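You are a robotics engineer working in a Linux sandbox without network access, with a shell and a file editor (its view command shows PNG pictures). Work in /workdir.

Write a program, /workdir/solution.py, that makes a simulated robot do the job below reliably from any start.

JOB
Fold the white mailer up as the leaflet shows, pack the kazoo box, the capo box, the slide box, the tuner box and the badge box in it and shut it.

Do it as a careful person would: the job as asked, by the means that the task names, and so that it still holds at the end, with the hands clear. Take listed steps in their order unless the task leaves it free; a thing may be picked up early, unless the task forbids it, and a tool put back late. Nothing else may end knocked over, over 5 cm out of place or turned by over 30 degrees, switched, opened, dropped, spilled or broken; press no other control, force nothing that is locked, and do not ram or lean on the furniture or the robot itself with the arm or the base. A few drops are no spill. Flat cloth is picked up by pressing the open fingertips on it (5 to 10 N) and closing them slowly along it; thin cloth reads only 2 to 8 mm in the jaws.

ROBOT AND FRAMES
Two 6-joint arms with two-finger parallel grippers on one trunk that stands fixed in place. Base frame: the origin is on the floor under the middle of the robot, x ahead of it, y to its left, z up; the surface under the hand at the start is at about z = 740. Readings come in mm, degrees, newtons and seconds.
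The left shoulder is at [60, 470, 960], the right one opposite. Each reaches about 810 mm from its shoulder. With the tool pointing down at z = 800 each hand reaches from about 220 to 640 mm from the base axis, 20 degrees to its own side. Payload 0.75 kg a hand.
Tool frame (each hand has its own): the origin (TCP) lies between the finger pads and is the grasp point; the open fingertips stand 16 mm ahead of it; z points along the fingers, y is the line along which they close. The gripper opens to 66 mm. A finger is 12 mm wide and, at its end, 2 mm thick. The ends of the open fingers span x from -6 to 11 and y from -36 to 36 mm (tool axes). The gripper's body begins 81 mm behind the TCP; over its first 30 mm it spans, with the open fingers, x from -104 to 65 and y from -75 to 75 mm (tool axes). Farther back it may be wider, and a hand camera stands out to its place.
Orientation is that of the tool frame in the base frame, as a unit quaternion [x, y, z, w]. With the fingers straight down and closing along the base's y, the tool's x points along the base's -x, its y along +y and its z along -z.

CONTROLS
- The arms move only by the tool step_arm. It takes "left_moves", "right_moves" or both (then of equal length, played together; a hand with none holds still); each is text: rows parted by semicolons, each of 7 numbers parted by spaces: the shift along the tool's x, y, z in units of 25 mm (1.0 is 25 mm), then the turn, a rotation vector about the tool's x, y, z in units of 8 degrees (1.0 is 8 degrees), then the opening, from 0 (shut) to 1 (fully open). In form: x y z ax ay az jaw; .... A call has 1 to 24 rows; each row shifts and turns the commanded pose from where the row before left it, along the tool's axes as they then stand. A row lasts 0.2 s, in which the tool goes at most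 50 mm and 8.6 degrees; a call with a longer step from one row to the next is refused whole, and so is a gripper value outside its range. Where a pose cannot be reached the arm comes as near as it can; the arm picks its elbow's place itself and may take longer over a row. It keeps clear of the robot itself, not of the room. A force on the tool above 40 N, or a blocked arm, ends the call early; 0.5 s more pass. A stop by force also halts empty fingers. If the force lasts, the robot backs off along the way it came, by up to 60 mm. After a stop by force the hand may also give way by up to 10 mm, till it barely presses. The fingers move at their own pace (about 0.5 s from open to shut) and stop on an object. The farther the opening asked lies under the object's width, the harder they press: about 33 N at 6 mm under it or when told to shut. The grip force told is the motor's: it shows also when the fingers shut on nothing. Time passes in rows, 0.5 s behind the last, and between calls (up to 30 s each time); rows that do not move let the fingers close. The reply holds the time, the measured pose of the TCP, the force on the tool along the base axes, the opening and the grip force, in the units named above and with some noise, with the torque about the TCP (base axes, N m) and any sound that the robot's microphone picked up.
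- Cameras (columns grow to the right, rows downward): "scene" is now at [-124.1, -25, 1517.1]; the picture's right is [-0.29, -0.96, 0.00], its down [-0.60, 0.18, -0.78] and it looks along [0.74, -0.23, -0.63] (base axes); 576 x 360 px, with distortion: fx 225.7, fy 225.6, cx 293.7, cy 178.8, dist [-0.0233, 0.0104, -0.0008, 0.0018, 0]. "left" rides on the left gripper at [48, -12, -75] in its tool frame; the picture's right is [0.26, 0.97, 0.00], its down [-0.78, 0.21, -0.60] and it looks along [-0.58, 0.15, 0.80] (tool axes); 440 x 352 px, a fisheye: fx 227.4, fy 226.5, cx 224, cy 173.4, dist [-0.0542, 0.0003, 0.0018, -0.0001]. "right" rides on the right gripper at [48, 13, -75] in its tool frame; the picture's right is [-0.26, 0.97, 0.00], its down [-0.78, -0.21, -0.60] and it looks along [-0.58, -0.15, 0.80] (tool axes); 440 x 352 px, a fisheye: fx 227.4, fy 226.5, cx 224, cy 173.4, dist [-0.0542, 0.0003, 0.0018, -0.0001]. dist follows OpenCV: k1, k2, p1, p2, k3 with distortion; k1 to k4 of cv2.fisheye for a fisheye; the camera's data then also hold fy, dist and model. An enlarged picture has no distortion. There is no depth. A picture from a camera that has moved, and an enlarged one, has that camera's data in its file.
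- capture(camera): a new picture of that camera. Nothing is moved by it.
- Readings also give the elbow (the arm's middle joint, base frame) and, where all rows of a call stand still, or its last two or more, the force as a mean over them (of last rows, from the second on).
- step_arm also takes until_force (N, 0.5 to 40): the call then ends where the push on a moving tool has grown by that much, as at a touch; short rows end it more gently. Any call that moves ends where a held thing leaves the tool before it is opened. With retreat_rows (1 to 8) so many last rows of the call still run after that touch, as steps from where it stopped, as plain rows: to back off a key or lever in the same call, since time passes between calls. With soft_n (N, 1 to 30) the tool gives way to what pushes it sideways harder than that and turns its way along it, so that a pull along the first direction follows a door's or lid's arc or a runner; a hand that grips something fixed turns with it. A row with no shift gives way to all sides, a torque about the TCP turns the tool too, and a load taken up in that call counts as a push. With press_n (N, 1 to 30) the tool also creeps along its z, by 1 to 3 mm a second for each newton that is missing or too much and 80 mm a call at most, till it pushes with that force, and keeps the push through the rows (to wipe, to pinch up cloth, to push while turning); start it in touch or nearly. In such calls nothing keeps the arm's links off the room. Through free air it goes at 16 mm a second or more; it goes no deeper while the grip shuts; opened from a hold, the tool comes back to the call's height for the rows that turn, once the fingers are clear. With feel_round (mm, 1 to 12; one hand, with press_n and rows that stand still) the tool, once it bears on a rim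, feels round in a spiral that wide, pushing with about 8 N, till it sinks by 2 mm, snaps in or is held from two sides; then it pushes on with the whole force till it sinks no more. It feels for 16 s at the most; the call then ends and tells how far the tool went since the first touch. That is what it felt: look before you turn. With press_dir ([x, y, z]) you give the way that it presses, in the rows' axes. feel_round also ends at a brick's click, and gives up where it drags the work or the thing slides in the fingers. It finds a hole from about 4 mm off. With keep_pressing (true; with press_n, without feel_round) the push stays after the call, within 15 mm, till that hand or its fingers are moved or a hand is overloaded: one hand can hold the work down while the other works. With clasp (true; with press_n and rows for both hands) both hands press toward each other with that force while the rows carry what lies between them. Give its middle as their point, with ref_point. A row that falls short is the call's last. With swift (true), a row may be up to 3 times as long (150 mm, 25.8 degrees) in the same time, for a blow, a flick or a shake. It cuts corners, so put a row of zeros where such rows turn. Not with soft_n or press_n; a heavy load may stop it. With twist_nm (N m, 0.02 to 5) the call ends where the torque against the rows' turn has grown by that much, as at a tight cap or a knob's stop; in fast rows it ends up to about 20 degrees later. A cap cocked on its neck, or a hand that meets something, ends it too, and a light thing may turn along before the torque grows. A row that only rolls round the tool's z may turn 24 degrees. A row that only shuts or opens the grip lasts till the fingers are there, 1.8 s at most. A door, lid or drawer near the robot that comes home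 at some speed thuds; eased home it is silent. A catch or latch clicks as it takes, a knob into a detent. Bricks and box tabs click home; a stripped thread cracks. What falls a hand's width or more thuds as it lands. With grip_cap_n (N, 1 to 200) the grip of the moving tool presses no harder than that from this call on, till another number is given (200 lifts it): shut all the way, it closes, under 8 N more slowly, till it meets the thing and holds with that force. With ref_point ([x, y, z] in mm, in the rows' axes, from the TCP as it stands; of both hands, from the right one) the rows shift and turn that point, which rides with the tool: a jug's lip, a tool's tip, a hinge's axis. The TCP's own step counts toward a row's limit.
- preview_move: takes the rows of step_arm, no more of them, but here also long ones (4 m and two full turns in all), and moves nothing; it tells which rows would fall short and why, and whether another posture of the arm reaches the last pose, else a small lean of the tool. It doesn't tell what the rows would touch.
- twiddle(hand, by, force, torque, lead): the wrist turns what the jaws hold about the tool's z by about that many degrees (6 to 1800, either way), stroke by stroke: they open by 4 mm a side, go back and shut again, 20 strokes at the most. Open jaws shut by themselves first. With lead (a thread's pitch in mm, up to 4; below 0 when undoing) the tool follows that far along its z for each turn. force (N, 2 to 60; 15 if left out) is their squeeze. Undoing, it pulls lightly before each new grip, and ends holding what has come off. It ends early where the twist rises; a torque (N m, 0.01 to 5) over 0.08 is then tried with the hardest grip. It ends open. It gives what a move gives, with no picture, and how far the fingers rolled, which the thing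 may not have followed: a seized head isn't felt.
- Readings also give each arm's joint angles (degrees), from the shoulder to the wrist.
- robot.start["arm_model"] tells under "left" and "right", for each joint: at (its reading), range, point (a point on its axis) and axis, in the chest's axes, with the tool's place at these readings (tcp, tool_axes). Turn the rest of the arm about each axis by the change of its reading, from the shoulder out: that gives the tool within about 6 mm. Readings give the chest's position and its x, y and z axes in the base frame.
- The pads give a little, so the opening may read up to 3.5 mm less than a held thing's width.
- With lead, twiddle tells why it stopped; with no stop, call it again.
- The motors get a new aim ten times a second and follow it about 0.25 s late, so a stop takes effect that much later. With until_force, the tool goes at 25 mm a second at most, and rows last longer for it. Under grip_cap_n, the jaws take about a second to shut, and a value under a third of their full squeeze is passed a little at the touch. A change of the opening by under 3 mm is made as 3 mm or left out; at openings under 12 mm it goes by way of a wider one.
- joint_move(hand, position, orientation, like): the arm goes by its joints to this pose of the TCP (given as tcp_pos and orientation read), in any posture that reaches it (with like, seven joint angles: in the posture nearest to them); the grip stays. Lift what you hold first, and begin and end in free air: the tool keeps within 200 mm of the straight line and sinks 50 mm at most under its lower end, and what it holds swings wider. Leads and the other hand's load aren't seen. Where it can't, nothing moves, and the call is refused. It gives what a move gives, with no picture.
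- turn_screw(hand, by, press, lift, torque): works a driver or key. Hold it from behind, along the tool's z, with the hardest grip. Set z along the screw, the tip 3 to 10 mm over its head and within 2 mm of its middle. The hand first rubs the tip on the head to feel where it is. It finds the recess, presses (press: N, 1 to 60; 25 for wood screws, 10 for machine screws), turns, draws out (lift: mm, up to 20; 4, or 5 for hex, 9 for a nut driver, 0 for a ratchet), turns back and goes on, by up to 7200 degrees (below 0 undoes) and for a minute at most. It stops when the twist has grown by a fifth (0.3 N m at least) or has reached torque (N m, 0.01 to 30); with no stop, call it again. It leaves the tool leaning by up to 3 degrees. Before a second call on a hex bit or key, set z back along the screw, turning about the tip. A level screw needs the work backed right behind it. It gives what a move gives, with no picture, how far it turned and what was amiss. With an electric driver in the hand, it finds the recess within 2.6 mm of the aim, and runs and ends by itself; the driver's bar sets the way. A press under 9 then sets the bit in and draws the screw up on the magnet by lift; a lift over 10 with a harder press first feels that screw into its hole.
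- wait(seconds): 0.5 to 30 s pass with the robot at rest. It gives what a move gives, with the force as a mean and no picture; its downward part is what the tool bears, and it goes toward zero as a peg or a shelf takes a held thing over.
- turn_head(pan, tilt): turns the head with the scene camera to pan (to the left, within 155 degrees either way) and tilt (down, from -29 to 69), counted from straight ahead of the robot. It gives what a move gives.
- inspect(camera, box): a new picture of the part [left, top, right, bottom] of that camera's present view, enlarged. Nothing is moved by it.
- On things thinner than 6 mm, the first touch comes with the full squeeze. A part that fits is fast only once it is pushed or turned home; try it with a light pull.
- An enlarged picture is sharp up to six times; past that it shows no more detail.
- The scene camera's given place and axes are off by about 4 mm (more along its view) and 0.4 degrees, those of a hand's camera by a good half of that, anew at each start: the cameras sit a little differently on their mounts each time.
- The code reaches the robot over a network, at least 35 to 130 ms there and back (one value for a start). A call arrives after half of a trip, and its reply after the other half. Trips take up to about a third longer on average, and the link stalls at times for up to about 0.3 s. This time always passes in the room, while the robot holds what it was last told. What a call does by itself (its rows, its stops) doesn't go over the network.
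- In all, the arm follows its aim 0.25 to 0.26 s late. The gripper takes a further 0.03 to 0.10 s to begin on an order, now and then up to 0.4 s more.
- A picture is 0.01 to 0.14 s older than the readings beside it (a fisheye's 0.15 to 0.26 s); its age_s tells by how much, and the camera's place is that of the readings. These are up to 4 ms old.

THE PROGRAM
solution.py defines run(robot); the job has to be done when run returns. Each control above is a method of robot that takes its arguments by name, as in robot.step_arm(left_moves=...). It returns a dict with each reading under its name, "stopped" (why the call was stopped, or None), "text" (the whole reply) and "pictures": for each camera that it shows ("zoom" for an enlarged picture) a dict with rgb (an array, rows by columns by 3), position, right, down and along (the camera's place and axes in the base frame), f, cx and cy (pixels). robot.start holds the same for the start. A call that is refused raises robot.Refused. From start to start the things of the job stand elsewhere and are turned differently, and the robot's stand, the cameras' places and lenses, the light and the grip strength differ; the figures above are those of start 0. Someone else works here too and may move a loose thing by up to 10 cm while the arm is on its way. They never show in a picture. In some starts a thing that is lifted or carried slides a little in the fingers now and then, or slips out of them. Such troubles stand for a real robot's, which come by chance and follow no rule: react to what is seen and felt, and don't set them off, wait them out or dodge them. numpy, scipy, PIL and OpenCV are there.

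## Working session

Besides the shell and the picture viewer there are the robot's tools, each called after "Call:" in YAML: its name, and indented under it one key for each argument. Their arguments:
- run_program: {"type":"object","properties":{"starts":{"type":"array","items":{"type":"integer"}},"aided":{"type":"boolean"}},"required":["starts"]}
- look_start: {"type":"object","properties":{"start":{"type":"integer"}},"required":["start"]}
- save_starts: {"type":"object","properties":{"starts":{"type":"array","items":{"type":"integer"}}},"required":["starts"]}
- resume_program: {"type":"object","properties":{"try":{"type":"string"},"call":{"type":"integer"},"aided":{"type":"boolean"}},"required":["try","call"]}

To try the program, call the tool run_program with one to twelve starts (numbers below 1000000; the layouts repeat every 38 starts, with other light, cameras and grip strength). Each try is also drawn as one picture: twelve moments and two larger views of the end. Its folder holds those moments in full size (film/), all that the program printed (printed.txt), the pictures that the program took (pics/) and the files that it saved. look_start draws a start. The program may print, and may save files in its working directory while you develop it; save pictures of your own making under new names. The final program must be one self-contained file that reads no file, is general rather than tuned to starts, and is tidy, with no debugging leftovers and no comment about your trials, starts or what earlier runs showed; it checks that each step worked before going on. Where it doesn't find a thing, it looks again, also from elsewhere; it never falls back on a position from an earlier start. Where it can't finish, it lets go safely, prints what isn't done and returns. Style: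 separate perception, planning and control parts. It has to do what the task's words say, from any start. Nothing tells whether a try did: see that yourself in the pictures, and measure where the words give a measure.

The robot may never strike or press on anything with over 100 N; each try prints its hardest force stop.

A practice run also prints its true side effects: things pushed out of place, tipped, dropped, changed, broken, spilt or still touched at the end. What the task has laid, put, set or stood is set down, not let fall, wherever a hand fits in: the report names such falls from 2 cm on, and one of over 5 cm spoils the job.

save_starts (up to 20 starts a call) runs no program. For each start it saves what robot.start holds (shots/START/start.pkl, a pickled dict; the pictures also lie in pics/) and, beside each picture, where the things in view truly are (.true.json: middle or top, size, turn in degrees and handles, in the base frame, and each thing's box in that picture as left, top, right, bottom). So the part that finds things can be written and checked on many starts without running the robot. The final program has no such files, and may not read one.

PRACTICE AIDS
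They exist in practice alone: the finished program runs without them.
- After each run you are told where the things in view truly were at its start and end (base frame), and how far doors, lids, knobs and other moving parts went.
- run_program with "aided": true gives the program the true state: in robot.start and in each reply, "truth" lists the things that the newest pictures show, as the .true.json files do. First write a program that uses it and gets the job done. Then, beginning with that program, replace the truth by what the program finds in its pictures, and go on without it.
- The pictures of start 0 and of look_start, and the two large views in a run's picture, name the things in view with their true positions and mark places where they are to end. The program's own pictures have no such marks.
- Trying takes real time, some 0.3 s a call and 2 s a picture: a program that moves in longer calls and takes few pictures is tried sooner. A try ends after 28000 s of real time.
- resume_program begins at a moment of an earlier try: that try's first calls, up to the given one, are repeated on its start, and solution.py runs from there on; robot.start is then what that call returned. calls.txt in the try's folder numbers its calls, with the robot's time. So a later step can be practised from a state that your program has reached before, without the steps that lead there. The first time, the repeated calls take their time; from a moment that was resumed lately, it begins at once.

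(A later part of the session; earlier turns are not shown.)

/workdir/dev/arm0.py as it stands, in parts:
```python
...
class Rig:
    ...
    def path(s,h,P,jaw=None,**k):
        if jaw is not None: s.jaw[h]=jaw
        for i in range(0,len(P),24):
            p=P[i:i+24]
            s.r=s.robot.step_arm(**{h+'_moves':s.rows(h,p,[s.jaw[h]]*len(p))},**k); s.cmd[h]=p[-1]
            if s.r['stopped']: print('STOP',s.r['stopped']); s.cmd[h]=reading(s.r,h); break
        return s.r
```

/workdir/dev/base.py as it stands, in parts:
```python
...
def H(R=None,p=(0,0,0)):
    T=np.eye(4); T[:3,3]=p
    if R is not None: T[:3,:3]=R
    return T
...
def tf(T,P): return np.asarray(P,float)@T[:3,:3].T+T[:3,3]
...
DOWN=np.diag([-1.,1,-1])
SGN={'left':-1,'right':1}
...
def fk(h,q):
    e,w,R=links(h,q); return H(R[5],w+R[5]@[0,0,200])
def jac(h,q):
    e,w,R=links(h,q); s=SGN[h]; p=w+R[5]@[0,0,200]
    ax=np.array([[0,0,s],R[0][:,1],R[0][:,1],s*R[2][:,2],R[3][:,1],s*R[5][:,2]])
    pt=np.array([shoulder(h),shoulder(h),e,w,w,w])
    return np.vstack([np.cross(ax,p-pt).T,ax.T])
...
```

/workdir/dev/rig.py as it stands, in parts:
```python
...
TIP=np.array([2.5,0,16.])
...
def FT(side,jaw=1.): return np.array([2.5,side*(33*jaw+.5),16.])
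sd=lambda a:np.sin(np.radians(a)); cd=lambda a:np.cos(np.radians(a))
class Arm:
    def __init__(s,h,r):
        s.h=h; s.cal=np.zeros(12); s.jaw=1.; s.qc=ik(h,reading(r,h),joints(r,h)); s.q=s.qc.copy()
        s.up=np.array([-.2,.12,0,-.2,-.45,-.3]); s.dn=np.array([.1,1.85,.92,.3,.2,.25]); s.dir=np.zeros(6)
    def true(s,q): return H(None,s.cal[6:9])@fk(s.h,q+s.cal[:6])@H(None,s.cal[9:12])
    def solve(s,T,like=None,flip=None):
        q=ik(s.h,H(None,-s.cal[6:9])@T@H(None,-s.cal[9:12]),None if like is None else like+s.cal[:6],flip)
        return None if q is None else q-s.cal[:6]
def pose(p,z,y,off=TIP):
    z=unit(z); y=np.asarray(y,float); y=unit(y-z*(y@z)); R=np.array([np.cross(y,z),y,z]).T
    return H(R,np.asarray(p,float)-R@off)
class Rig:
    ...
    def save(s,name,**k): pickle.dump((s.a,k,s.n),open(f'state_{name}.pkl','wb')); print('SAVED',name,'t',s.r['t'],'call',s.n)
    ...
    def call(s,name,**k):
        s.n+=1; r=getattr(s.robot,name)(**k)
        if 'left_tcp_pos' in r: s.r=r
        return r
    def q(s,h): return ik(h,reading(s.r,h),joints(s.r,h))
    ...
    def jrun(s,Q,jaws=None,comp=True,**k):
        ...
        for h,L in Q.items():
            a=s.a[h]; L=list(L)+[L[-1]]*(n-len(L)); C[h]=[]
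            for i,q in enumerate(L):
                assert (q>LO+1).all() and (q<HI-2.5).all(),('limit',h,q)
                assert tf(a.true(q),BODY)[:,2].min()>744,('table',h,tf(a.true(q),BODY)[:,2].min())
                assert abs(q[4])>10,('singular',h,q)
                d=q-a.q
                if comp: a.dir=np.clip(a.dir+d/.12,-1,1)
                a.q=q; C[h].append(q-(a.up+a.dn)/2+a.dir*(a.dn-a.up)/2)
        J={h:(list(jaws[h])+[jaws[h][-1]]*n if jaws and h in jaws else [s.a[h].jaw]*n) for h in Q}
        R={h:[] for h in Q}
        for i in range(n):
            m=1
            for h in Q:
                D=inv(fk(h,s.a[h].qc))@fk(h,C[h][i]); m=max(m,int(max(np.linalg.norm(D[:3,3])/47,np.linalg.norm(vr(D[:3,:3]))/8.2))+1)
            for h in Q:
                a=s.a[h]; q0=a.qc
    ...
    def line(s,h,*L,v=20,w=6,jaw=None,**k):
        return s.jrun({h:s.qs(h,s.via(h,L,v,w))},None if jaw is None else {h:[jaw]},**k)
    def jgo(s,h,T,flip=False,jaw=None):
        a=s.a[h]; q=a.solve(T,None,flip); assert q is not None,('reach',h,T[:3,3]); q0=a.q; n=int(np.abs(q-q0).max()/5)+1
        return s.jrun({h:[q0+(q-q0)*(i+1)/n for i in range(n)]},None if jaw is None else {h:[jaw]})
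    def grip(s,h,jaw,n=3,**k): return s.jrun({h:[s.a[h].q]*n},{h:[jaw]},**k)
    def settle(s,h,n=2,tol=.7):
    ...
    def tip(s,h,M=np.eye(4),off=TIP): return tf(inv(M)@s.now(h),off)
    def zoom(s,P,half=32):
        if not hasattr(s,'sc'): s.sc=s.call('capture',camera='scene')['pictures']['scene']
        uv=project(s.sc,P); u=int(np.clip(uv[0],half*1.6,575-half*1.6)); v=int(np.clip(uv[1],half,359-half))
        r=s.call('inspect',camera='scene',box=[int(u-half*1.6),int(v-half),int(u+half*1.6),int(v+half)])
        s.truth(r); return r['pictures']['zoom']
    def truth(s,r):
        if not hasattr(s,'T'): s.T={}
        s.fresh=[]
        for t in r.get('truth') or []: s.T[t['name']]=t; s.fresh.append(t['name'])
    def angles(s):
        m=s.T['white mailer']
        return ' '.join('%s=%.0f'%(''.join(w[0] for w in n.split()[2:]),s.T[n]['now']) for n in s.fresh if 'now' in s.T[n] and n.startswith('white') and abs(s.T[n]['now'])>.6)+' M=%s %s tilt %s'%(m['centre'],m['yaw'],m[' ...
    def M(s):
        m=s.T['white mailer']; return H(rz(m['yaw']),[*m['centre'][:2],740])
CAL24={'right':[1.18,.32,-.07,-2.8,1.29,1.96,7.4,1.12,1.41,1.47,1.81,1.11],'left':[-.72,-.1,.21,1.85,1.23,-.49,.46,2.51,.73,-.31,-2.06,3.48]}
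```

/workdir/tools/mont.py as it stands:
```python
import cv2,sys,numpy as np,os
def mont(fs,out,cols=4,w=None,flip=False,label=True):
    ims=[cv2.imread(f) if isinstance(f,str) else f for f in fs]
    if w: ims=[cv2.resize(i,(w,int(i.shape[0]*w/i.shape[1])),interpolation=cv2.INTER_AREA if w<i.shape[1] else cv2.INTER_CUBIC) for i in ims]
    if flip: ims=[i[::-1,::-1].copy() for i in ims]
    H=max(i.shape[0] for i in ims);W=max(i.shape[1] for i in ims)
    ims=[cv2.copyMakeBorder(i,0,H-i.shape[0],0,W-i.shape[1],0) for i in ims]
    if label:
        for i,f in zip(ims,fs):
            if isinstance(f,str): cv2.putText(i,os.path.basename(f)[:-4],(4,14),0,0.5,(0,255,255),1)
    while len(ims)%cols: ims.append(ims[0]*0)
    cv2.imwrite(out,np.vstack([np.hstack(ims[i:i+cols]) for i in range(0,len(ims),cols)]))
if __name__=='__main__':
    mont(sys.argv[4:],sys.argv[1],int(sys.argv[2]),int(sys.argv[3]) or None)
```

```bash
cd /workdir; cat runs/012_start24/solution.py; cat runs/012_start24/printed.txt | head -60; cat runs/012_start24/calls.txt | head -50; ls runs/003_start0/pics runs/004_start0/pics
```

```text
import sys; sys.path.insert(0,'/workdir/dev')
from rig import *
def run(robot):
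    g=Rig(robot); g.truth(robot.start); M=g.M()
    for h in SGN: g.a[h].cal=np.array(CAL24[h])
    L,R='left','right'
    P=lambda *a,**k: M@pose(*a,**k)
    g.jgo(R,H(DOWN,[250,-350,1000]))
    def rep(h,s,o):
        g.zoom(tf(M,[0,-160,0])); print(s,g.tip(h,M,o),g.r[h+'_contact_force'],g.r[h+'_opening'],g.r[h+'_finger_force'],g.angles())
    j=62/66; o=FT(-1,j)
    W=lambda z,t,o,y=-144: P([0,y,z],[0,-sd(t),-cd(t)],[0,-1,0],o)
    g.jgo(L,W(60,-2.5,o),jaw=j); print(g.q(L)); g.line(L,W(15,-2.5,o)); g.settle(L)
    g.line(L,W(-2,-2.5,o),v=3); rep(L,'down',o)
    g.grip(L,0.,n=6,grip_cap_n=4); o=FT(-1,g.r['left_opening']/66); rep(L,'shut',o)
    for t in (0,3,6,10,15,20,30,40,50):
        g.line(L,W(-2,t,o),w=2); rep(L,t,o)
    g.grip(L,1.,n=3); rep(L,'open',o)
    g.line(L,W(80,50,o)); rep(L,'up',o)
    g.call('wait',seconds=5); rep(L,'wait',o)
    g.save('a')
[56.5 40.4 74.3 -1.5 60.8 70.8]
down [  -0.9 -144.8    0.2] [-4.7, 6.1, 6.4] 61.8 0.0  M=[394.0, -132.0, 742.0] -165.0 tilt 0
shut [  -1.3 -147.1    0.4] [-2.1, 3.6, 9.3] 54.2 2.9  M=[394.0, -131.0, 741.0] -165.0 tilt 0
0 [  -2.7 -142.9    0.9] [-3.2, 5.0, 1.4] 40.9 0.6 iw=1 M=[398.0, -143.0, 742.0] -165.0 tilt 0
3 [  -2.6 -142.    -0. ] [-7.2, 10.6, 0.9] 23.8 0.2  M=[399.0, -146.0, 742.0] -165.0 tilt 0
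6 [  -1.8 -142.    -0.5] [-6.5, 12.2, 2.3] 5.8 0.0  M=[399.0, -146.0, 742.0] -165.0 tilt 0
10 [  -3.4 -142.    -1.2] [-7.5, 13.4, 1.6] 0.0 8.1  M=[399.0, -146.0, 742.0] -165.0 tilt 0
15 [  -3.  -142.9   -1. ] [-7.1, 15.1, 2.1] 0.0 8.3  M=[399.0, -146.0, 742.0] -165.0 tilt 0
Traceback (most recent call last):
  File "solution.py", line 17, in run
    g.line(L,W(-2,t,o),w=2); rep(L,t,o)
    ~~~~~~^^^^^^^^^^^^^^^^^
  File "/workdir/dev/rig.py", line 78, in line
    return s.jrun({h:s.qs(h,s.via(h,L,v,w))},None if jaw is None else {h:[jaw]},**k)
           ~~~~~~^^^^^^^^^^^^^^^^^^^^^^^^^^^^^^^^^^^^^^^^^^^^^^^^^^^^^^^^^^^^^^^^^^^
  File "/workdir/dev/rig.py", line 37, in jrun
    assert (q>LO+1).all() and (q<HI-2.5).all(),('limit',h,q)
           ^^^^^^^^^^^^^^^^^^^^^^^^^^^^^^^^^^^
AssertionError: ('limit', 'left', array([59.4, 69.9, 30.2, -7.4, 97.7, 74.2]))
1 3.4 s step_arm
2 5.7 s step_arm
3 6.9 s step_arm
4 7.8 s step_arm
5 8.6 s step_arm
6 10.4 s step_arm
7 10.4 s capture
8 10.5 s inspect
9 17.1 s step_arm
10 17.1 s inspect
11 18.6 s step_arm
12 18.6 s inspect
13 19.6 s step_arm
14 19.7 s inspect
15 20.6 s step_arm
16 20.7 s inspect
17 21.7 s step_arm
18 21.8 s inspect
19 22.9 s step_arm
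20 23.0 s inspect
runs/003_start0/pics:
000_left.json
000_left.png
000_right.json
000_right.png
000_scene.json
000_scene.png
002_zoom.json
002_zoom.png
003_scene.json
003_scene.png
004_zoom.json
004_zoom.png
005_zoom.json
005_zoom.png

runs/004_start0/pics:
000_left.json
000_left.png
000_right.json
000_right.png
000_scene.json
000_scene.png
002_zoom.json
002_zoom.png
003_scene.json
003_scene.png
004_zoom.json
004_zoom.png
005_zoom.json
005_zoom.png
007_zoom.json
007_zoom.png
008_zoom.json
008_zoom.png
009_right.json
009_right.png
010_zoom.json
010_zoom.png
```

View /workdir/runs/012_start24/film/07_17s.png

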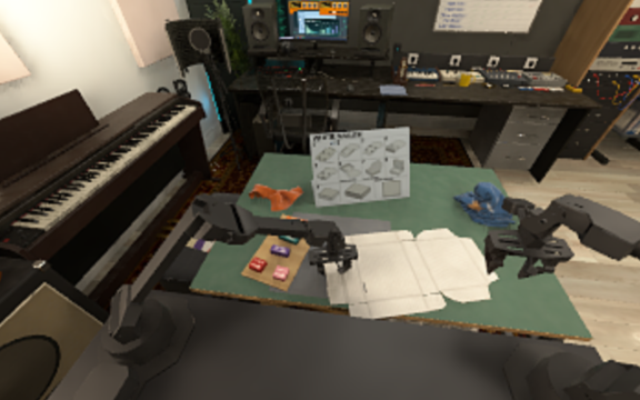

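```bash
cd /workdir; python3 tools/mont.py view/a.png 2 760 runs/004_start0/pics/002_zoom.png runs/004_start0/pics/004_zoom.png runs/004_start0/pics/005_zoom.png runs/004_start0/pics/007_zoom.png runs/004_start0/pics/008_zoom.png runs/004_start0/pics/010_zoom.png
```

```text
(no output)
```

View /workdir/view/a.png

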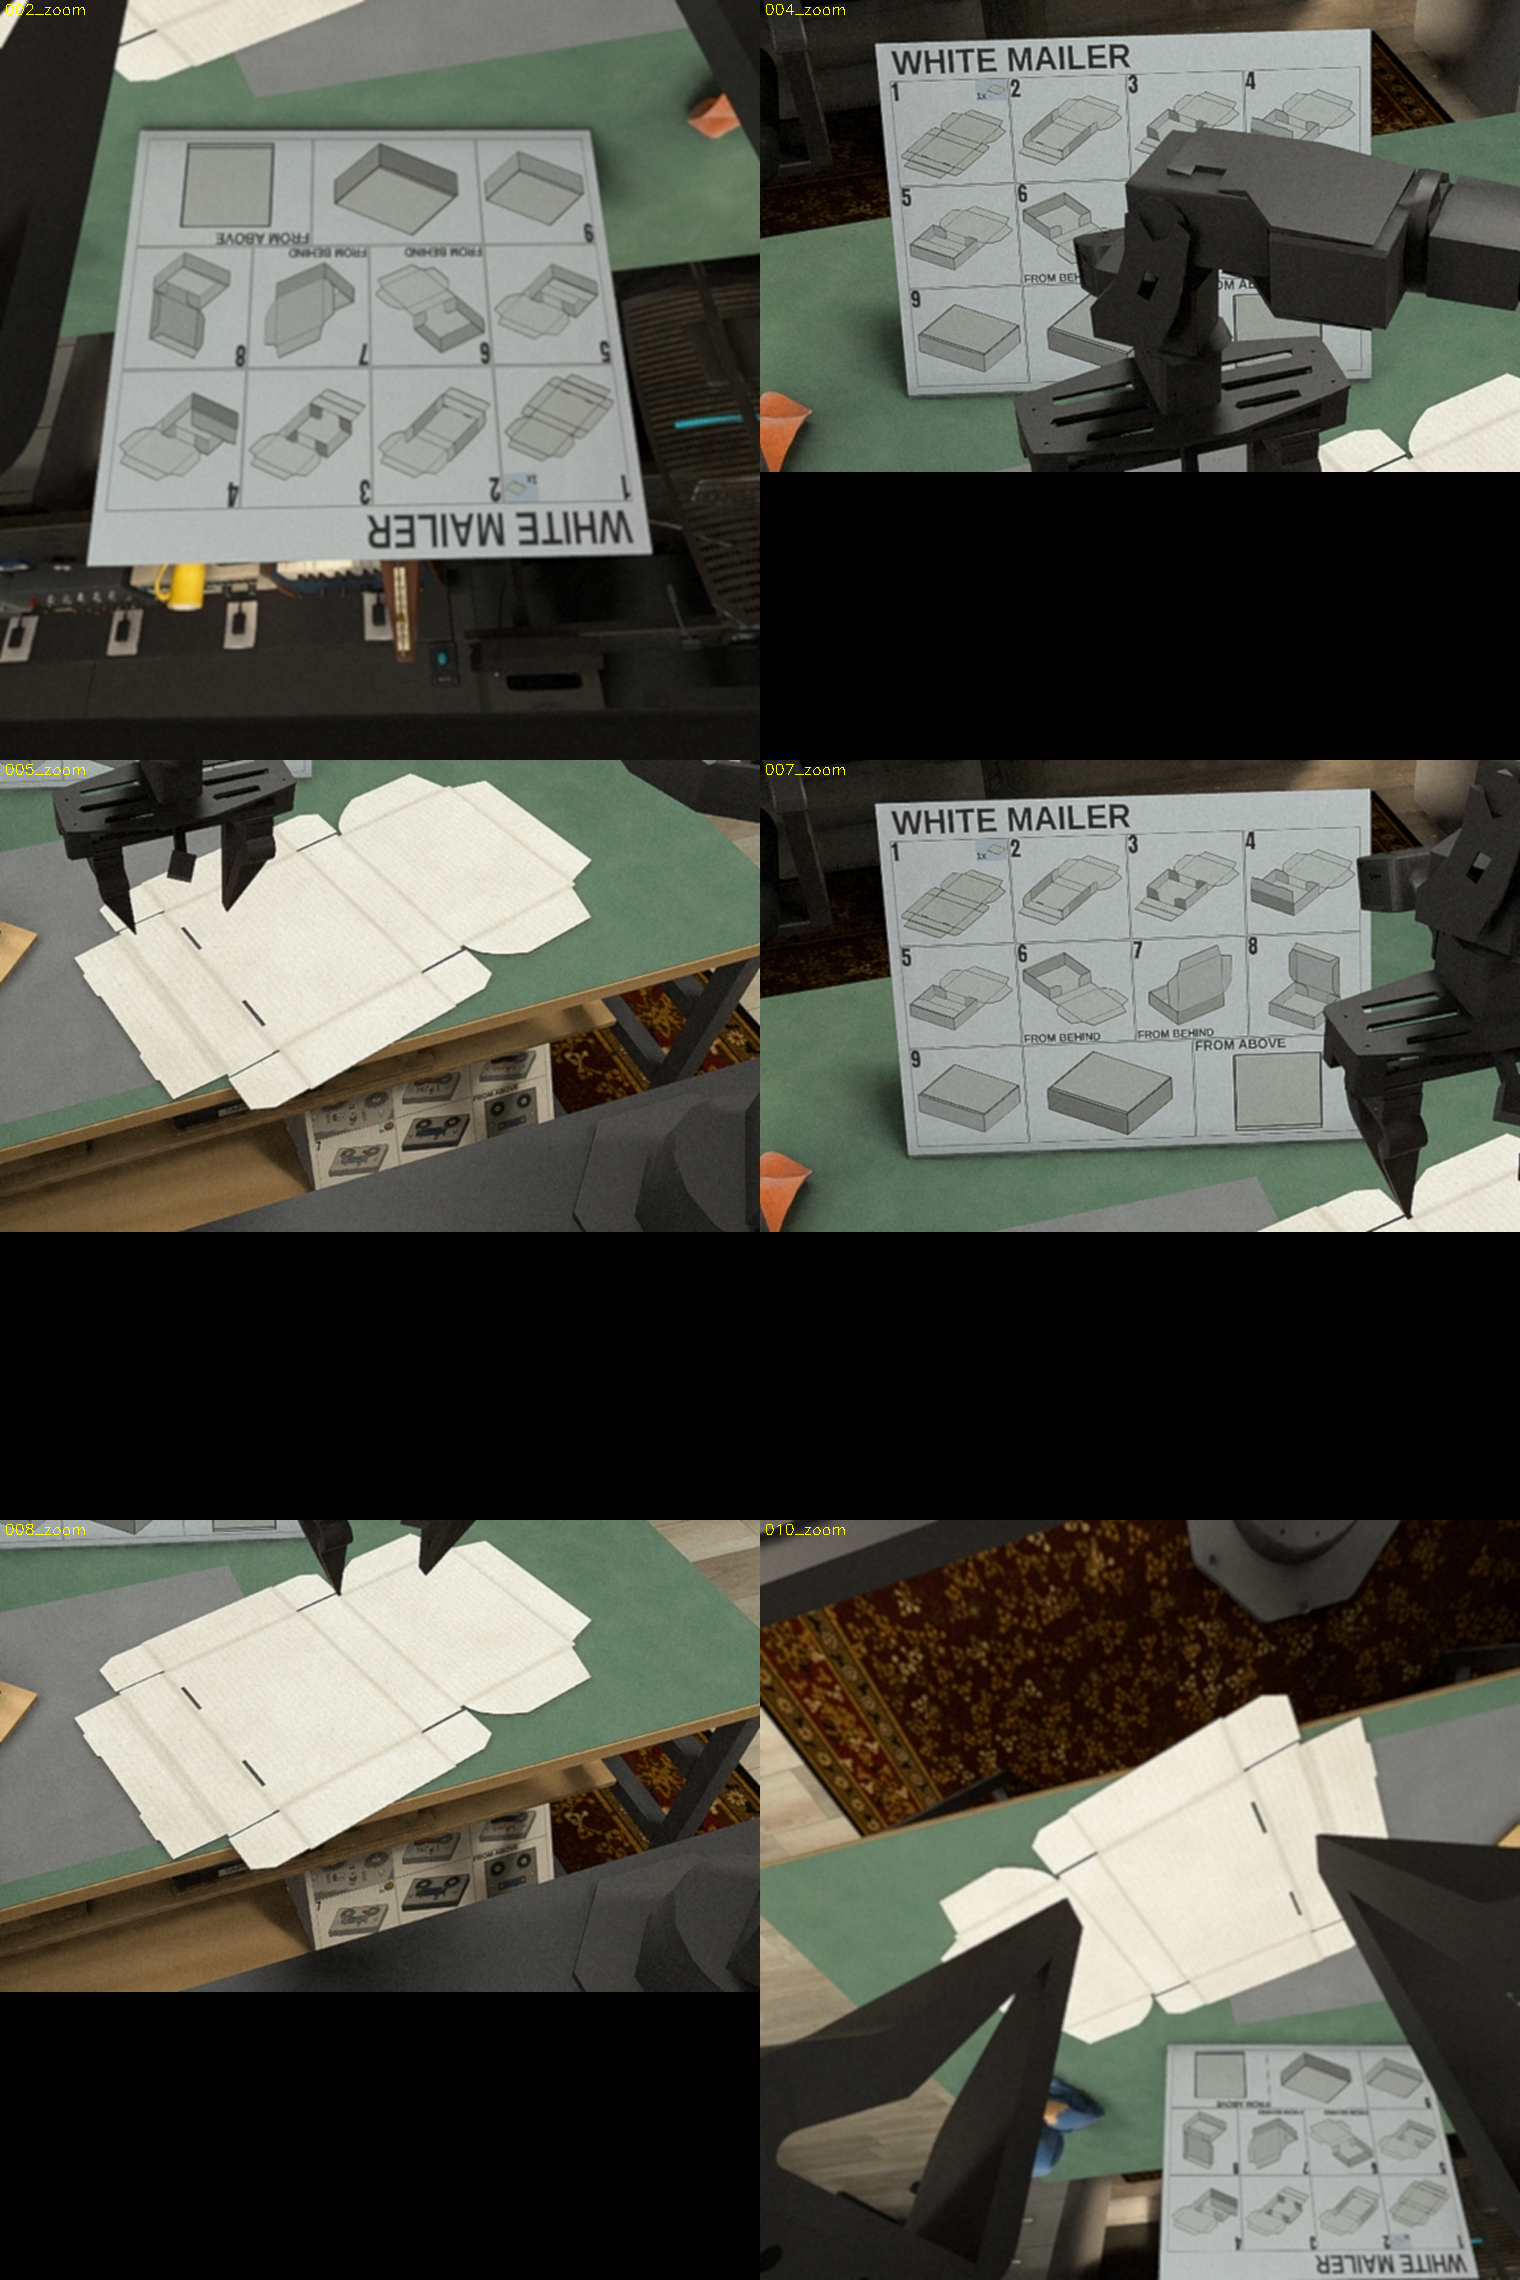

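```bash
cd /workdir; python3 - <<'E'
s=open('dev/rig.py').read()
s=s.replace("""    def true(s,q):""","""        s.F=np.zeros(3); s.Fp=TIP
    def push(s,q):
        T=fk(s.h,q); w=np.r_[s.F,np.cross(T[:3,:3]@s.Fp,s.F)]
        return np.degrees(jac(s.h,q).T@w/1000/KJ)
    def true(s,q):""")
s=s.replace("a.dir*(a.dn-a.up)/2)","a.dir*(a.dn-a.up)/2+a.push(q))")
s=s.replace("class Arm:","KJ=np.array([43,265,227,10,37,10.])\nclass Arm:")
open('dev/rig.py','w').write(s)
E
cat > solution.py <<'E'
import sys; sys.path.insert(0,'/workdir/dev')
from rig import *
def run(robot):
    g=Rig(robot); g.truth(robot.start); M=g.M()
    for h in SGN: g.a[h].cal=np.array(CAL24[h])
    L,R='left','right'; h=R; a=g.a[h]
    P=lambda *a,**k: M@pose(*a,**k)
    g.jgo(L,H(DOWN,[250,350,1000]))
    def rep(s,o):
        g.zoom(tf(M,[-130,40,0])); print(s,g.tip(h,M,o),g.r[h+'_contact_force'],g.r[h+'_opening'],g.r[h+'_finger_force'],g.angles())
    j=62/66; o=FT(-1,j)
    W=lambda z,t,o,x=-100: P([x,60,z],[-sd(t),0,-cd(t)],[-1,0,0],o)
    g.jgo(h,W(60,-2.5,o),jaw=j); print(g.q(h)); g.line(h,W(12,-2.5,o)); g.settle(h); rep('above',o)
    g.line(h,W(1,-2.5,o),v=3); rep('down',o)
    a.F=np.array([0,0,-10.]); a.Fp=o; g.grip(h,j,n=2); rep('press',o)
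    g.grip(h,0.,n=3,grip_cap_n=4); o=FT(-1,g.r[h+'_opening']/66); rep('shut',o); a.Fp=o
    g.save('a',o=o)
    for t in (0,4,10,20,30,40):
        g.line(h,W(1,t,o),w=2); rep(t,o)
    g.save('b',o=o)
    g.grip(h,1.,n=3); rep('open',o)
    a.F*=0
    g.line(h,W(100,40,o,-80)); rep('up',o)
    g.call('wait',seconds=10); rep('wait',o)
    g.save('c')
E
python3 tools/dry.py 24
```

```text
0  M=[394.0, -132.0, 741.0] -165.0 tilt 0
4 [-100.7   62.1    4.2] [0.2, 0.4, -0.2] 66.1 0.0  M=[394.0, -132.0, 741.0] -165.0 tilt 0
10 [-98.6  61.    4.2] [0.2, 0.4, -0.2] 66.1 0.0  M=[394.0, -132.0, 741.0] -165.0 tilt 0
20 [-95.7  60.    3.5] [0.2, 0.4, -0.2] 66.1 0.0  M=[394.0, -132.0, 741.0] -165.0 tilt 0
30 [-94.6  60.4   2.7] [0.2, 0.4, -0.2] 66.1 0.0  M=[394.0, -132.0, 741.0] -165.0 tilt 0

    with contextlib.redirect_stdout(buf): runpy.run_path('/workdir/solution.py')['run'](f)
                                          ~~~~~~~~~~~~~~~~~~~~~~~~~~~~~~~~~~~~~~~~~~~~~^^^
  File "/workdir/solution.py", line 19, in run
    g.line(h,W(1,t,o),w=2); rep(t,o)
    ~~~~~~^^^^^^^^^^^^^^^^
  File "/workdir/dev/rig.py", line 84, in line
    return s.jrun({h:s.qs(h,s.via(h,L,v,w))},None if jaw is None else {h:[jaw]},**k)
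           ~~~~~~^^^^^^^^^^^^^^^^^^^^^^^^^^^^^^^^^^^^^^^^^^^^^^^^^^^^^^^^^^^^^^^^^^^
  File "/workdir/dev/rig.py", line 42, in jrun
    assert (q>LO+1).all() and (q<HI-2.5).all(),('limit',h,q)
           ^^^^^^^^^^^^^^^^^^^^^^^^^^^^^^^^^^^
AssertionError: ('limit', 'right', array([ 38.1,  38.4, 100.5, -68.6,  14.3, 178.3]))
```

```bash
cd /workdir; sed -i 's/FT(-1,/FT(1,/g; s/\[-1,0,0\],o)/[1,0,0],o)/' solution.py; python3 tools/dry.py 24
```

```text
dry ok 15 calls 78 rows
```

Call:
run_program:
  starts: [24]
  aided: true

```text
start 24: the program ran to its end; ended at 43 s after 32 calls; force stops 0; side effects: none; picture: runs/015_start24/film.png
truly, at the start (base frame, mm): white mailer middle [394.0, -132.0, 741.0], turned -165.0 degrees; kazoo box middle [549.0, 202.0, 760.0], turned -100.0 degrees; white mailer inside top [395.0, -134.0, 743.0], turned -165.0 degrees; capo box middle [478.0, 219.0, 759.0], turned -107.0 degrees; slide box middle [407.0, 236.0, 761.0], turned -98.0 degrees; tuner box middle [342.0, 297.0, 760.0], turned -106.0 degrees; badge box middle [322.0, 211.0, 758.0], turned -99.0 degrees; white mailer front wall middle [364.0, -18.0, 741.0], turned to -0.0 degrees (shut 90.0, open 0.0); order board middle [434.0, 230.0, 744.0], turned -103.0 degrees; white mailer wall top middle [357.0, 11.0, 741.0], turned to -0.0 degrees (shut 90.0, open 0.0); white mailer inner wall middle [349.0, 39.0, 741.0], turned to -0.0 degrees (shut 90.0, open 0.0); white mailer right front ear middle [236.0, -52.0, 741.0], turned to -0.0 degrees (shut 90.0, open 0.0); white mailer right side middle [265.0, -166.0, 741.0], turned to 0.0 degrees (shut 90.0, open 0.0); white mailer left front ear middle [493.0, 15.0, 741.0], turned to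 -0.0 degrees (shut 90.0, open 0.0); white mailer left side middle [523.0, -99.0, 741.0], turned to 0.0 degrees (shut 90.0, open 0.0); white mailer back wall middle [424.0, -247.0, 741.0], turned to -0.0 degrees (shut 90.0, open 0.0)
truly, at the end (base frame, mm): white mailer middle [385.0, -134.0, 741.0], turned -165.0 degrees; kazoo box middle [549.0, 202.0, 760.0], turned -100.0 degrees; white mailer inside top [385.0, -135.0, 743.0], turned -165.0 degrees; capo box middle [478.0, 219.0, 759.0], turned -107.0 degrees; slide box middle [407.0, 236.0, 761.0], turned -98.0 degrees; tuner box middle [342.0, 297.0, 760.0], turned -106.0 degrees; badge box middle [322.0, 211.0, 758.0], turned -99.0 degrees; white mailer left back ear middle [543.0, -214.0, 742.0], turned to 0.1 degrees (shut 90.0, open 0.0); white mailer left side middle [514.0, -100.0, 742.0], turned to 0.2 degrees (shut 90.0, open 0.0); white mailer back wall middle [415.0, -248.0, 742.0], turned to 0.0 degrees (shut 90.0, open 0.0); white mailer left lid wing middle [563.0, -330.0, 742.0], turned to 0.0 degrees (shut 90.0, open 0.0); white mailer left front ear middle [484.0, 13.0, 742.0], turned to 0.3 degrees (shut 90.0, open 0.0); white mailer lid middle [443.0, -358.0, 742.0], turned to -0.0 degrees (shut 90.0, open 0.0); white mailer front wall middle [355.0, -19.0, 742.0], turned to 0.1 degrees (shut 90.0, open 0.0); white mailer wall top middle [348.0, 10.0, 742.0], turned to -0.0 degrees (shut 90.0, open 0.0); white mailer right back ear middle [286.0, -281.0, 742.0], turned to 0.0 degrees (shut 90.0, open 0.0)
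truly, parts that move: white mailer front wall turns from 90 (shut) to 0 (open) degrees: -0 at the start, -0 to 0.1 on the way, 0.1 at the end; white mailer wall top turns from 90 (shut) to 0 (open) degrees: -0 at the start, -0 to -0 on the way, -0 at the end; white mailer inner wall turns from 90 (shut) to 0 (open) degrees: -0 at the start, -0 to -0 on the way, -0 at the end; white mailer right front ear turns from 90 (shut) to 0 (open) degrees: -0 at the start, -0 to -0 on the way, -0 at the end; white mailer right side turns from 90 (shut) to 0 (open) degrees: 0 at the start, 0 to 0 on the way, 0 at the end; white mailer left front ear turns from 90 (shut) to 0 (open) degrees: -0 at the start, -0 to 0.3 on the way, 0.3 at the end; white mailer left side turns from 90 (shut) to 0 (open) degrees: 0 at the start, 0 to 7.4 on the way, 0.2 at the end; white mailer back wall turns from 90 (shut) to 0 (open) degrees: -0 at the start, -0 to 0.1 on the way, 0 at the end
[ 32.5  55.1  45.5   4.3  79.2 -73.7]
above [-94.9  61.7  11.8] [0.1, 0.4, -3.1] 62.1 0.0  M=[394.0, -132.0, 741.0] -165.0 tilt 0
down [-100.    59.9    3. ] [3.8, 2.1, 3.1] 62.1 0.1  M=[394.0, -132.0, 741.0] -165.0 tilt 0
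press [-99.7  60.7   0.4] [9.5, 9.2, 15.9] 62.1 0.7  M=[394.0, -132.0, 741.0] -165.0 tilt 0
shut [-100.1   60.8    0.7] [-9.5, -3.1, 11.6] 58.3 3.7  M=[395.0, -132.0, 741.0] -165.0 tilt 0
SAVED a t 19.5 call 14
0 [-99.6  61.1   0.9] [16.5, 10.9, 4.1] 58.3 3.1 ls=3 M=[394.0, -133.0, 741.0] -165.0 tilt 0
4 [-99.9  61.1   0.5] [16.0, 9.2, 5.4] 58.0 3.1 ls=7 M=[394.0, -133.0, 741.0] -165.0 tilt 0
10 [-94.4  61.1  -0.5] [5.9, 3.2, 1.6] 40.9 0.3  M=[397.0, -132.0, 741.0] -165.0 tilt 0
20 [-88.7  60.6  -6.3] [8.3, 5.3, -0.5] 9.9 0.0  M=[402.0, -130.0, 741.0] -165.0 tilt 0
30 [-84.5  62.6 -12.5] [8.9, 5.7, -3.9] 0.0 21.2  M=[401.0, -132.0, 741.0] -165.0 tilt 0
40 [-84.4  61.1 -15.7] [7.9, 4.9, -6.7] 0.0 21.8  M=[400.0, -132.0, 741.0] -165.0 tilt 0
SAVED b t 29.2 call 26
open [-92.7  57.9   3.7] [5.2, 3.7, 3.2] 65.0 0.0  M=[386.0, -133.0, 741.0] -165.0 tilt 0
up [-74.2  62.3  99.8] [8.4, 6.6, -4.4] 66.1 0.1  M=[385.0, -134.0, 741.0] -165.0 tilt 0
wait [-71.9  63.1 100.6] [3.9, 4.2, -3.5] 66.1 0.0  M=[385.0, -134.0, 741.0] -165.0 tilt 0
SAVED c t 43.3 call 32
```

```bash
cd /workdir; ls runs/015_start24/pics/*zoom.png | sed -n '3,8p' | xargs python3 tools/mont.py view/a.png 3 500
```

```text
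(no output)
```

View /workdir/view/a.png

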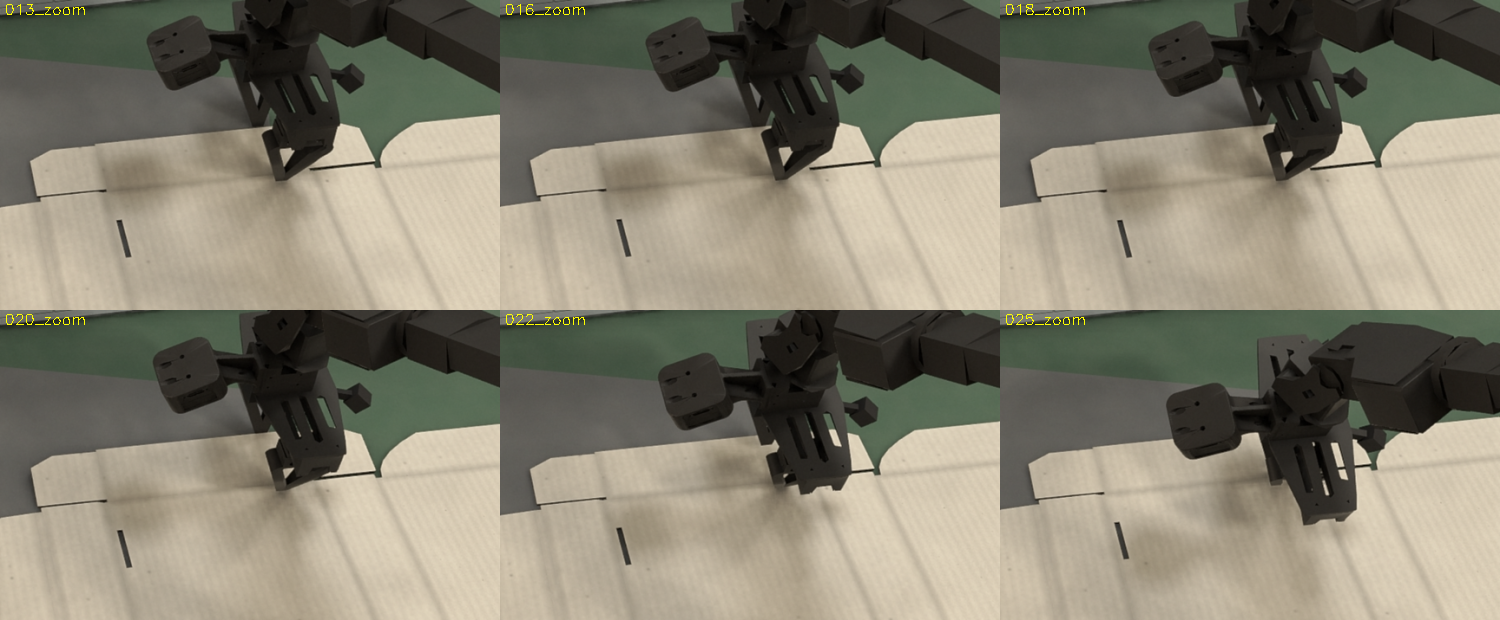

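```bash
cd /workdir; cat > solution.py <<'E'
import sys; sys.path.insert(0,'/workdir/dev')
from rig import *
def run(robot):
    g=Rig(robot); g.truth(robot.start); M=g.M()
    for h in SGN: g.a[h].cal=np.array(CAL24[h])
    L,R='left','right'; h=R; a=g.a[h]
    g.jgo(L,H(DOWN,[250,350,1000]))
    def rep(s,o):
        g.zoom(tf(M,[-130,40,0])); print(s,g.r['t'],g.tip(h,M,o),g.r[h+'_contact_force'],g.r[h+'_opening'],g.r[h+'_finger_force'],g.angles())
    for cap,F in ((8,15),(14,22)):
        M=g.M(); P=lambda *a,**k: M@pose(*a,**k); print('CAP',cap)
        j=64/66; o=FT(1,j)
        W=lambda z,t,o,x=-98: P([x,30,z],[-sd(t),0,-cd(t)],[1,0,0],o)
        g.jgo(h,W(60,-3,o),jaw=j); g.line(h,W(12,-3,o)); g.settle(h)
        g.line(h,W(1,-3,o),v=3)
        a.F=np.array([0,0,-F*1.]); a.Fp=o; g.grip(h,j,n=2)
        g.grip(h,0.,n=1,grip_cap_n=cap); o=FT(1,g.r[h+'_opening']/66); rep('shut',o); a.Fp=o
        ok=True
        for t in (5,12,20,30,40):
            g.line(h,W(1,t,o),w=2); rep(t,o)
            if g.r[h+'_opening']<35: ok=False; break
        a.F*=0
        g.line(h,W(100,t,o,-80),jaw=1.); rep('up',o)
        if ok: break
    g.call('wait',seconds=10); rep('wait',o)
    g.save('c')
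E
python3 tools/dry.py 24
```

```text
dry ok 13 calls 74 rows
```

Call:
run_program:
  starts: [24]
  aided: true

```text
start 24: the program ran to its end; ended at 60 s after 39 calls; force stops 0; side effects: none; picture: runs/016_start24/film.png
truly, at the start (base frame, mm): white mailer middle [394.0, -132.0, 741.0], turned -165.0 degrees; kazoo box middle [549.0, 202.0, 760.0], turned -100.0 degrees; white mailer inside top [395.0, -134.0, 743.0], turned -165.0 degrees; capo box middle [478.0, 219.0, 759.0], turned -107.0 degrees; slide box middle [407.0, 236.0, 761.0], turned -98.0 degrees; tuner box middle [342.0, 297.0, 760.0], turned -106.0 degrees; badge box middle [322.0, 211.0, 758.0], turned -99.0 degrees; white mailer front wall middle [364.0, -18.0, 741.0], turned to -0.0 degrees (shut 90.0, open 0.0); order board middle [434.0, 230.0, 744.0], turned -103.0 degrees; white mailer wall top middle [357.0, 11.0, 741.0], turned to -0.0 degrees (shut 90.0, open 0.0); white mailer inner wall middle [349.0, 39.0, 741.0], turned to -0.0 degrees (shut 90.0, open 0.0); white mailer right front ear middle [236.0, -52.0, 741.0], turned to -0.0 degrees (shut 90.0, open 0.0); white mailer right side middle [265.0, -166.0, 741.0], turned to 0.0 degrees (shut 90.0, open 0.0); white mailer left front ear middle [493.0, 15.0, 741.0], turned to -0.0 degrees (shut 90.0, open 0.0); white mailer left side middle [523.0, -99.0, 741.0], turned to 0.0 degrees (shut 90.0, open 0.0); white mailer back wall middle [424.0, -247.0, 741.0], turned to -0.0 degrees (shut 90.0, open 0.0)
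truly, at the end (base frame, mm): white mailer middle [364.0, -144.0, 742.0], turned -165.0 degrees; kazoo box middle [549.0, 202.0, 760.0], turned -100.0 degrees; white mailer inside top [364.0, -145.0, 743.0], turned -165.0 degrees; capo box middle [478.0, 219.0, 759.0], turned -107.0 degrees; slide box middle [407.0, 236.0, 761.0], turned -98.0 degrees; tuner box middle [342.0, 297.0, 760.0], turned -106.0 degrees; badge box middle [322.0, 211.0, 758.0], turned -99.0 degrees; white mailer left side middle [493.0, -110.0, 742.0], turned to 2.1 degrees (shut 90.0, open 0.0); white mailer left back ear middle [522.0, -224.0, 743.0], turned to 0.1 degrees (shut 90.0, open 0.0); white mailer left front ear middle [463.0, 3.0, 743.0], turned to 0.2 degrees (shut 90.0, open 0.0); white mailer back wall middle [393.0, -258.0, 742.0], turned to -0.0 degrees (shut 90.0, open 0.0); white mailer front wall middle [334.0, -29.0, 742.0], turned to 0.1 degrees (shut 90.0, open 0.0); white mailer left lid wing middle [542.0, -340.0, 742.0], turned to 0.0 degrees (shut 90.0, open 0.0); white mailer wall top middle [327.0, 0.0, 742.0], turned to -0.0 degrees (shut 90.0, open 0.0); white mailer inner wall middle [319.0, 28.0, 742.0], turned to -0.0 degrees (shut 90.0, open 0.0); white mailer lid middle [422.0, -368.0, 741.0], turned to 0.0 degrees (shut 90.0, open 0.0)
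truly, parts that move: white mailer front wall turns from 90 (shut) to 0 (open) degrees: -0 at the start, -0 to 0.3 on the way, 0.1 at the end; white mailer wall top turns from 90 (shut) to 0 (open) degrees: -0 at the start, -0 to -0 on the way, -0 at the end; white mailer inner wall turns from 90 (shut) to 0 (open) degrees: -0 at the start, -0 to -0 on the way, -0 at the end; white mailer right front ear turns from 90 (shut) to 0 (open) degrees: -0 at the start, -0 to -0 on the way, -0 at the end; white mailer right side turns from 90 (shut) to 0 (open) degrees: 0 at the start, 0 to 0 on the way, 0 at the end; white mailer left front ear turns from 90 (shut) to 0 (open) degrees: -0 at the start, -0 to 0.2 on the way, 0.2 at the end; white mailer left side turns from 90 (shut) to 0 (open) degrees: 0 at the start, -0.1 to 16.9 on the way, 2.1 at the end; white mailer back wall turns from 90 (shut) to 0 (open) degrees: -0 at the start, -0 to 0.2 on the way, -0 at the end
CAP 8
shut 19.0 [-97.8  31.1   0.1] [-8.4, -2.1, 17.4] 63.2 7.1  M=[397.0, -131.0, 741.0] -165.0 tilt 0
5 20.5 [-95.6  33.    0.6] [13.9, 11.4, 6.9] 62.6 5.6 ls=9 M=[395.0, -134.0, 741.0] -165.0 tilt 0
12 22.4 [-94.3  33.4   0.7] [14.6, 9.4, 7.6] 62.1 8.5 ls=17 M=[394.0, -134.0, 741.0] -165.0 tilt 0
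20 24.4 [-85.8  32.8  -2.6] [4.6, 1.7, 1.3] 39.7 0.0 ls=2 M=[395.0, -133.0, 741.0] -165.0 tilt 0
30 26.4 [-78.6  32.7 -11.2] [3.7, 1.8, -0.9] 2.6 0.0 ls=2 M=[399.0, -132.0, 741.0] -166.0 tilt 0
up 28.2 [-69.2  33.3  95.2] [3.1, 3.2, -4.6] 65.8 0.1 ls=2 M=[391.0, -134.0, 741.0] -165.0 tilt 0
CAP 14
shut 41.9 [-98.7  31.8  -0.1] [1.9, 3.9, 33.5] 60.3 11.9 ls=2 M=[392.0, -134.0, 741.0] -165.0 tilt 0
5 43.5 [-95.9  32.9   0.5] [16.3, 10.7, 11.0] 59.4 13.2 ls=12 M=[390.0, -135.0, 741.0] -166.0 tilt 0
12 44.9 [-91.   34.4   0. ] [12.9, 7.5, 8.3] 53.6 8.4 ls=16 M=[383.0, -138.0, 741.0] -166.0 tilt 0
20 47.1 [-80.6  34.1  -6.2] [2.7, 1.6, 1.3] 13.9 0.1 ls=2 M=[386.0, -137.0, 741.0] -166.0 tilt 0
up 49.2 [-71.1  31.1  99.7] [2.5, 1.8, -4.8] 66.1 0.1 ls=2 M=[364.0, -144.0, 742.0] -165.0 tilt 0
wait 59.8 [-71.4  30.2 103.4] [3.0, 2.4, -3.0] 66.1 0.1 ls=2 M=[364.0, -144.0, 742.0] -165.0 tilt 0
SAVED c t 59.8 call 39
```

```bash
cd /workdir; cat > solution.py <<'E'
import sys; sys.path.insert(0,'/workdir/dev')
from rig import *
def run(robot):
    g=Rig(robot); g.truth(robot.start); M=g.M()
    for h in SGN: g.a[h].cal=np.array(CAL24[h])
    L,R='left','right'; h=R; a=g.a[h]
    g.jgo(L,H(DOWN,[250,350,1000]))
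    def rep(s,o):
        g.zoom(tf(M,[-130,40,0])); print(s,g.r['t'],g.tip(h,M,o),g.r[h+'_contact_force'],g.r[h+'_opening'],g.r[h+'_finger_force'],g.angles())
    for cap,F in ((10,15),):
        M=g.M(); P=lambda *a,**k: M@pose(*a,**k); print('CAP',cap)
        j=64/66; o=FT(1,j)
        W=lambda z,t,o,x=-98: P([x,30,z],[-sd(t),0,-cd(t)],[1,0,0],o)
        g.jgo(h,W(60,-3,o),jaw=j); g.line(h,W(12,-3,o)); g.settle(h)
        g.line(h,W(1,-3,o),v=3)
        g.grip(h,j,n=3,press_n=F,keep_pressing=True); print(g.r['text']); rep('press',o)
        g.grip(h,0.,n=1,grip_cap_n=cap,press_n=F,keep_pressing=True); o=FT(1,g.r[h+'_opening']/66); rep('shut',o); a.Fp=o
        g.save('a',o=o)
        ok=True
        for t in (4,9,14,18,22,26,32,40):
            g.line(h,W(1,t,o),w=1,press_n=F,keep_pressing=True); rep(t,o)
            if g.r[h+'_opening']<35: ok=False; break
        print(g.r['text'])
        g.save('b',o=o)
        g.line(h,W(100,t,o,-80),jaw=1.); rep('up',o)
        if ok: break
    g.call('wait',seconds=10); rep('wait',o)
    g.save('c')
E
python3 tools/dry.py 24
```

```text
dry ok 16 calls 95 rows
```

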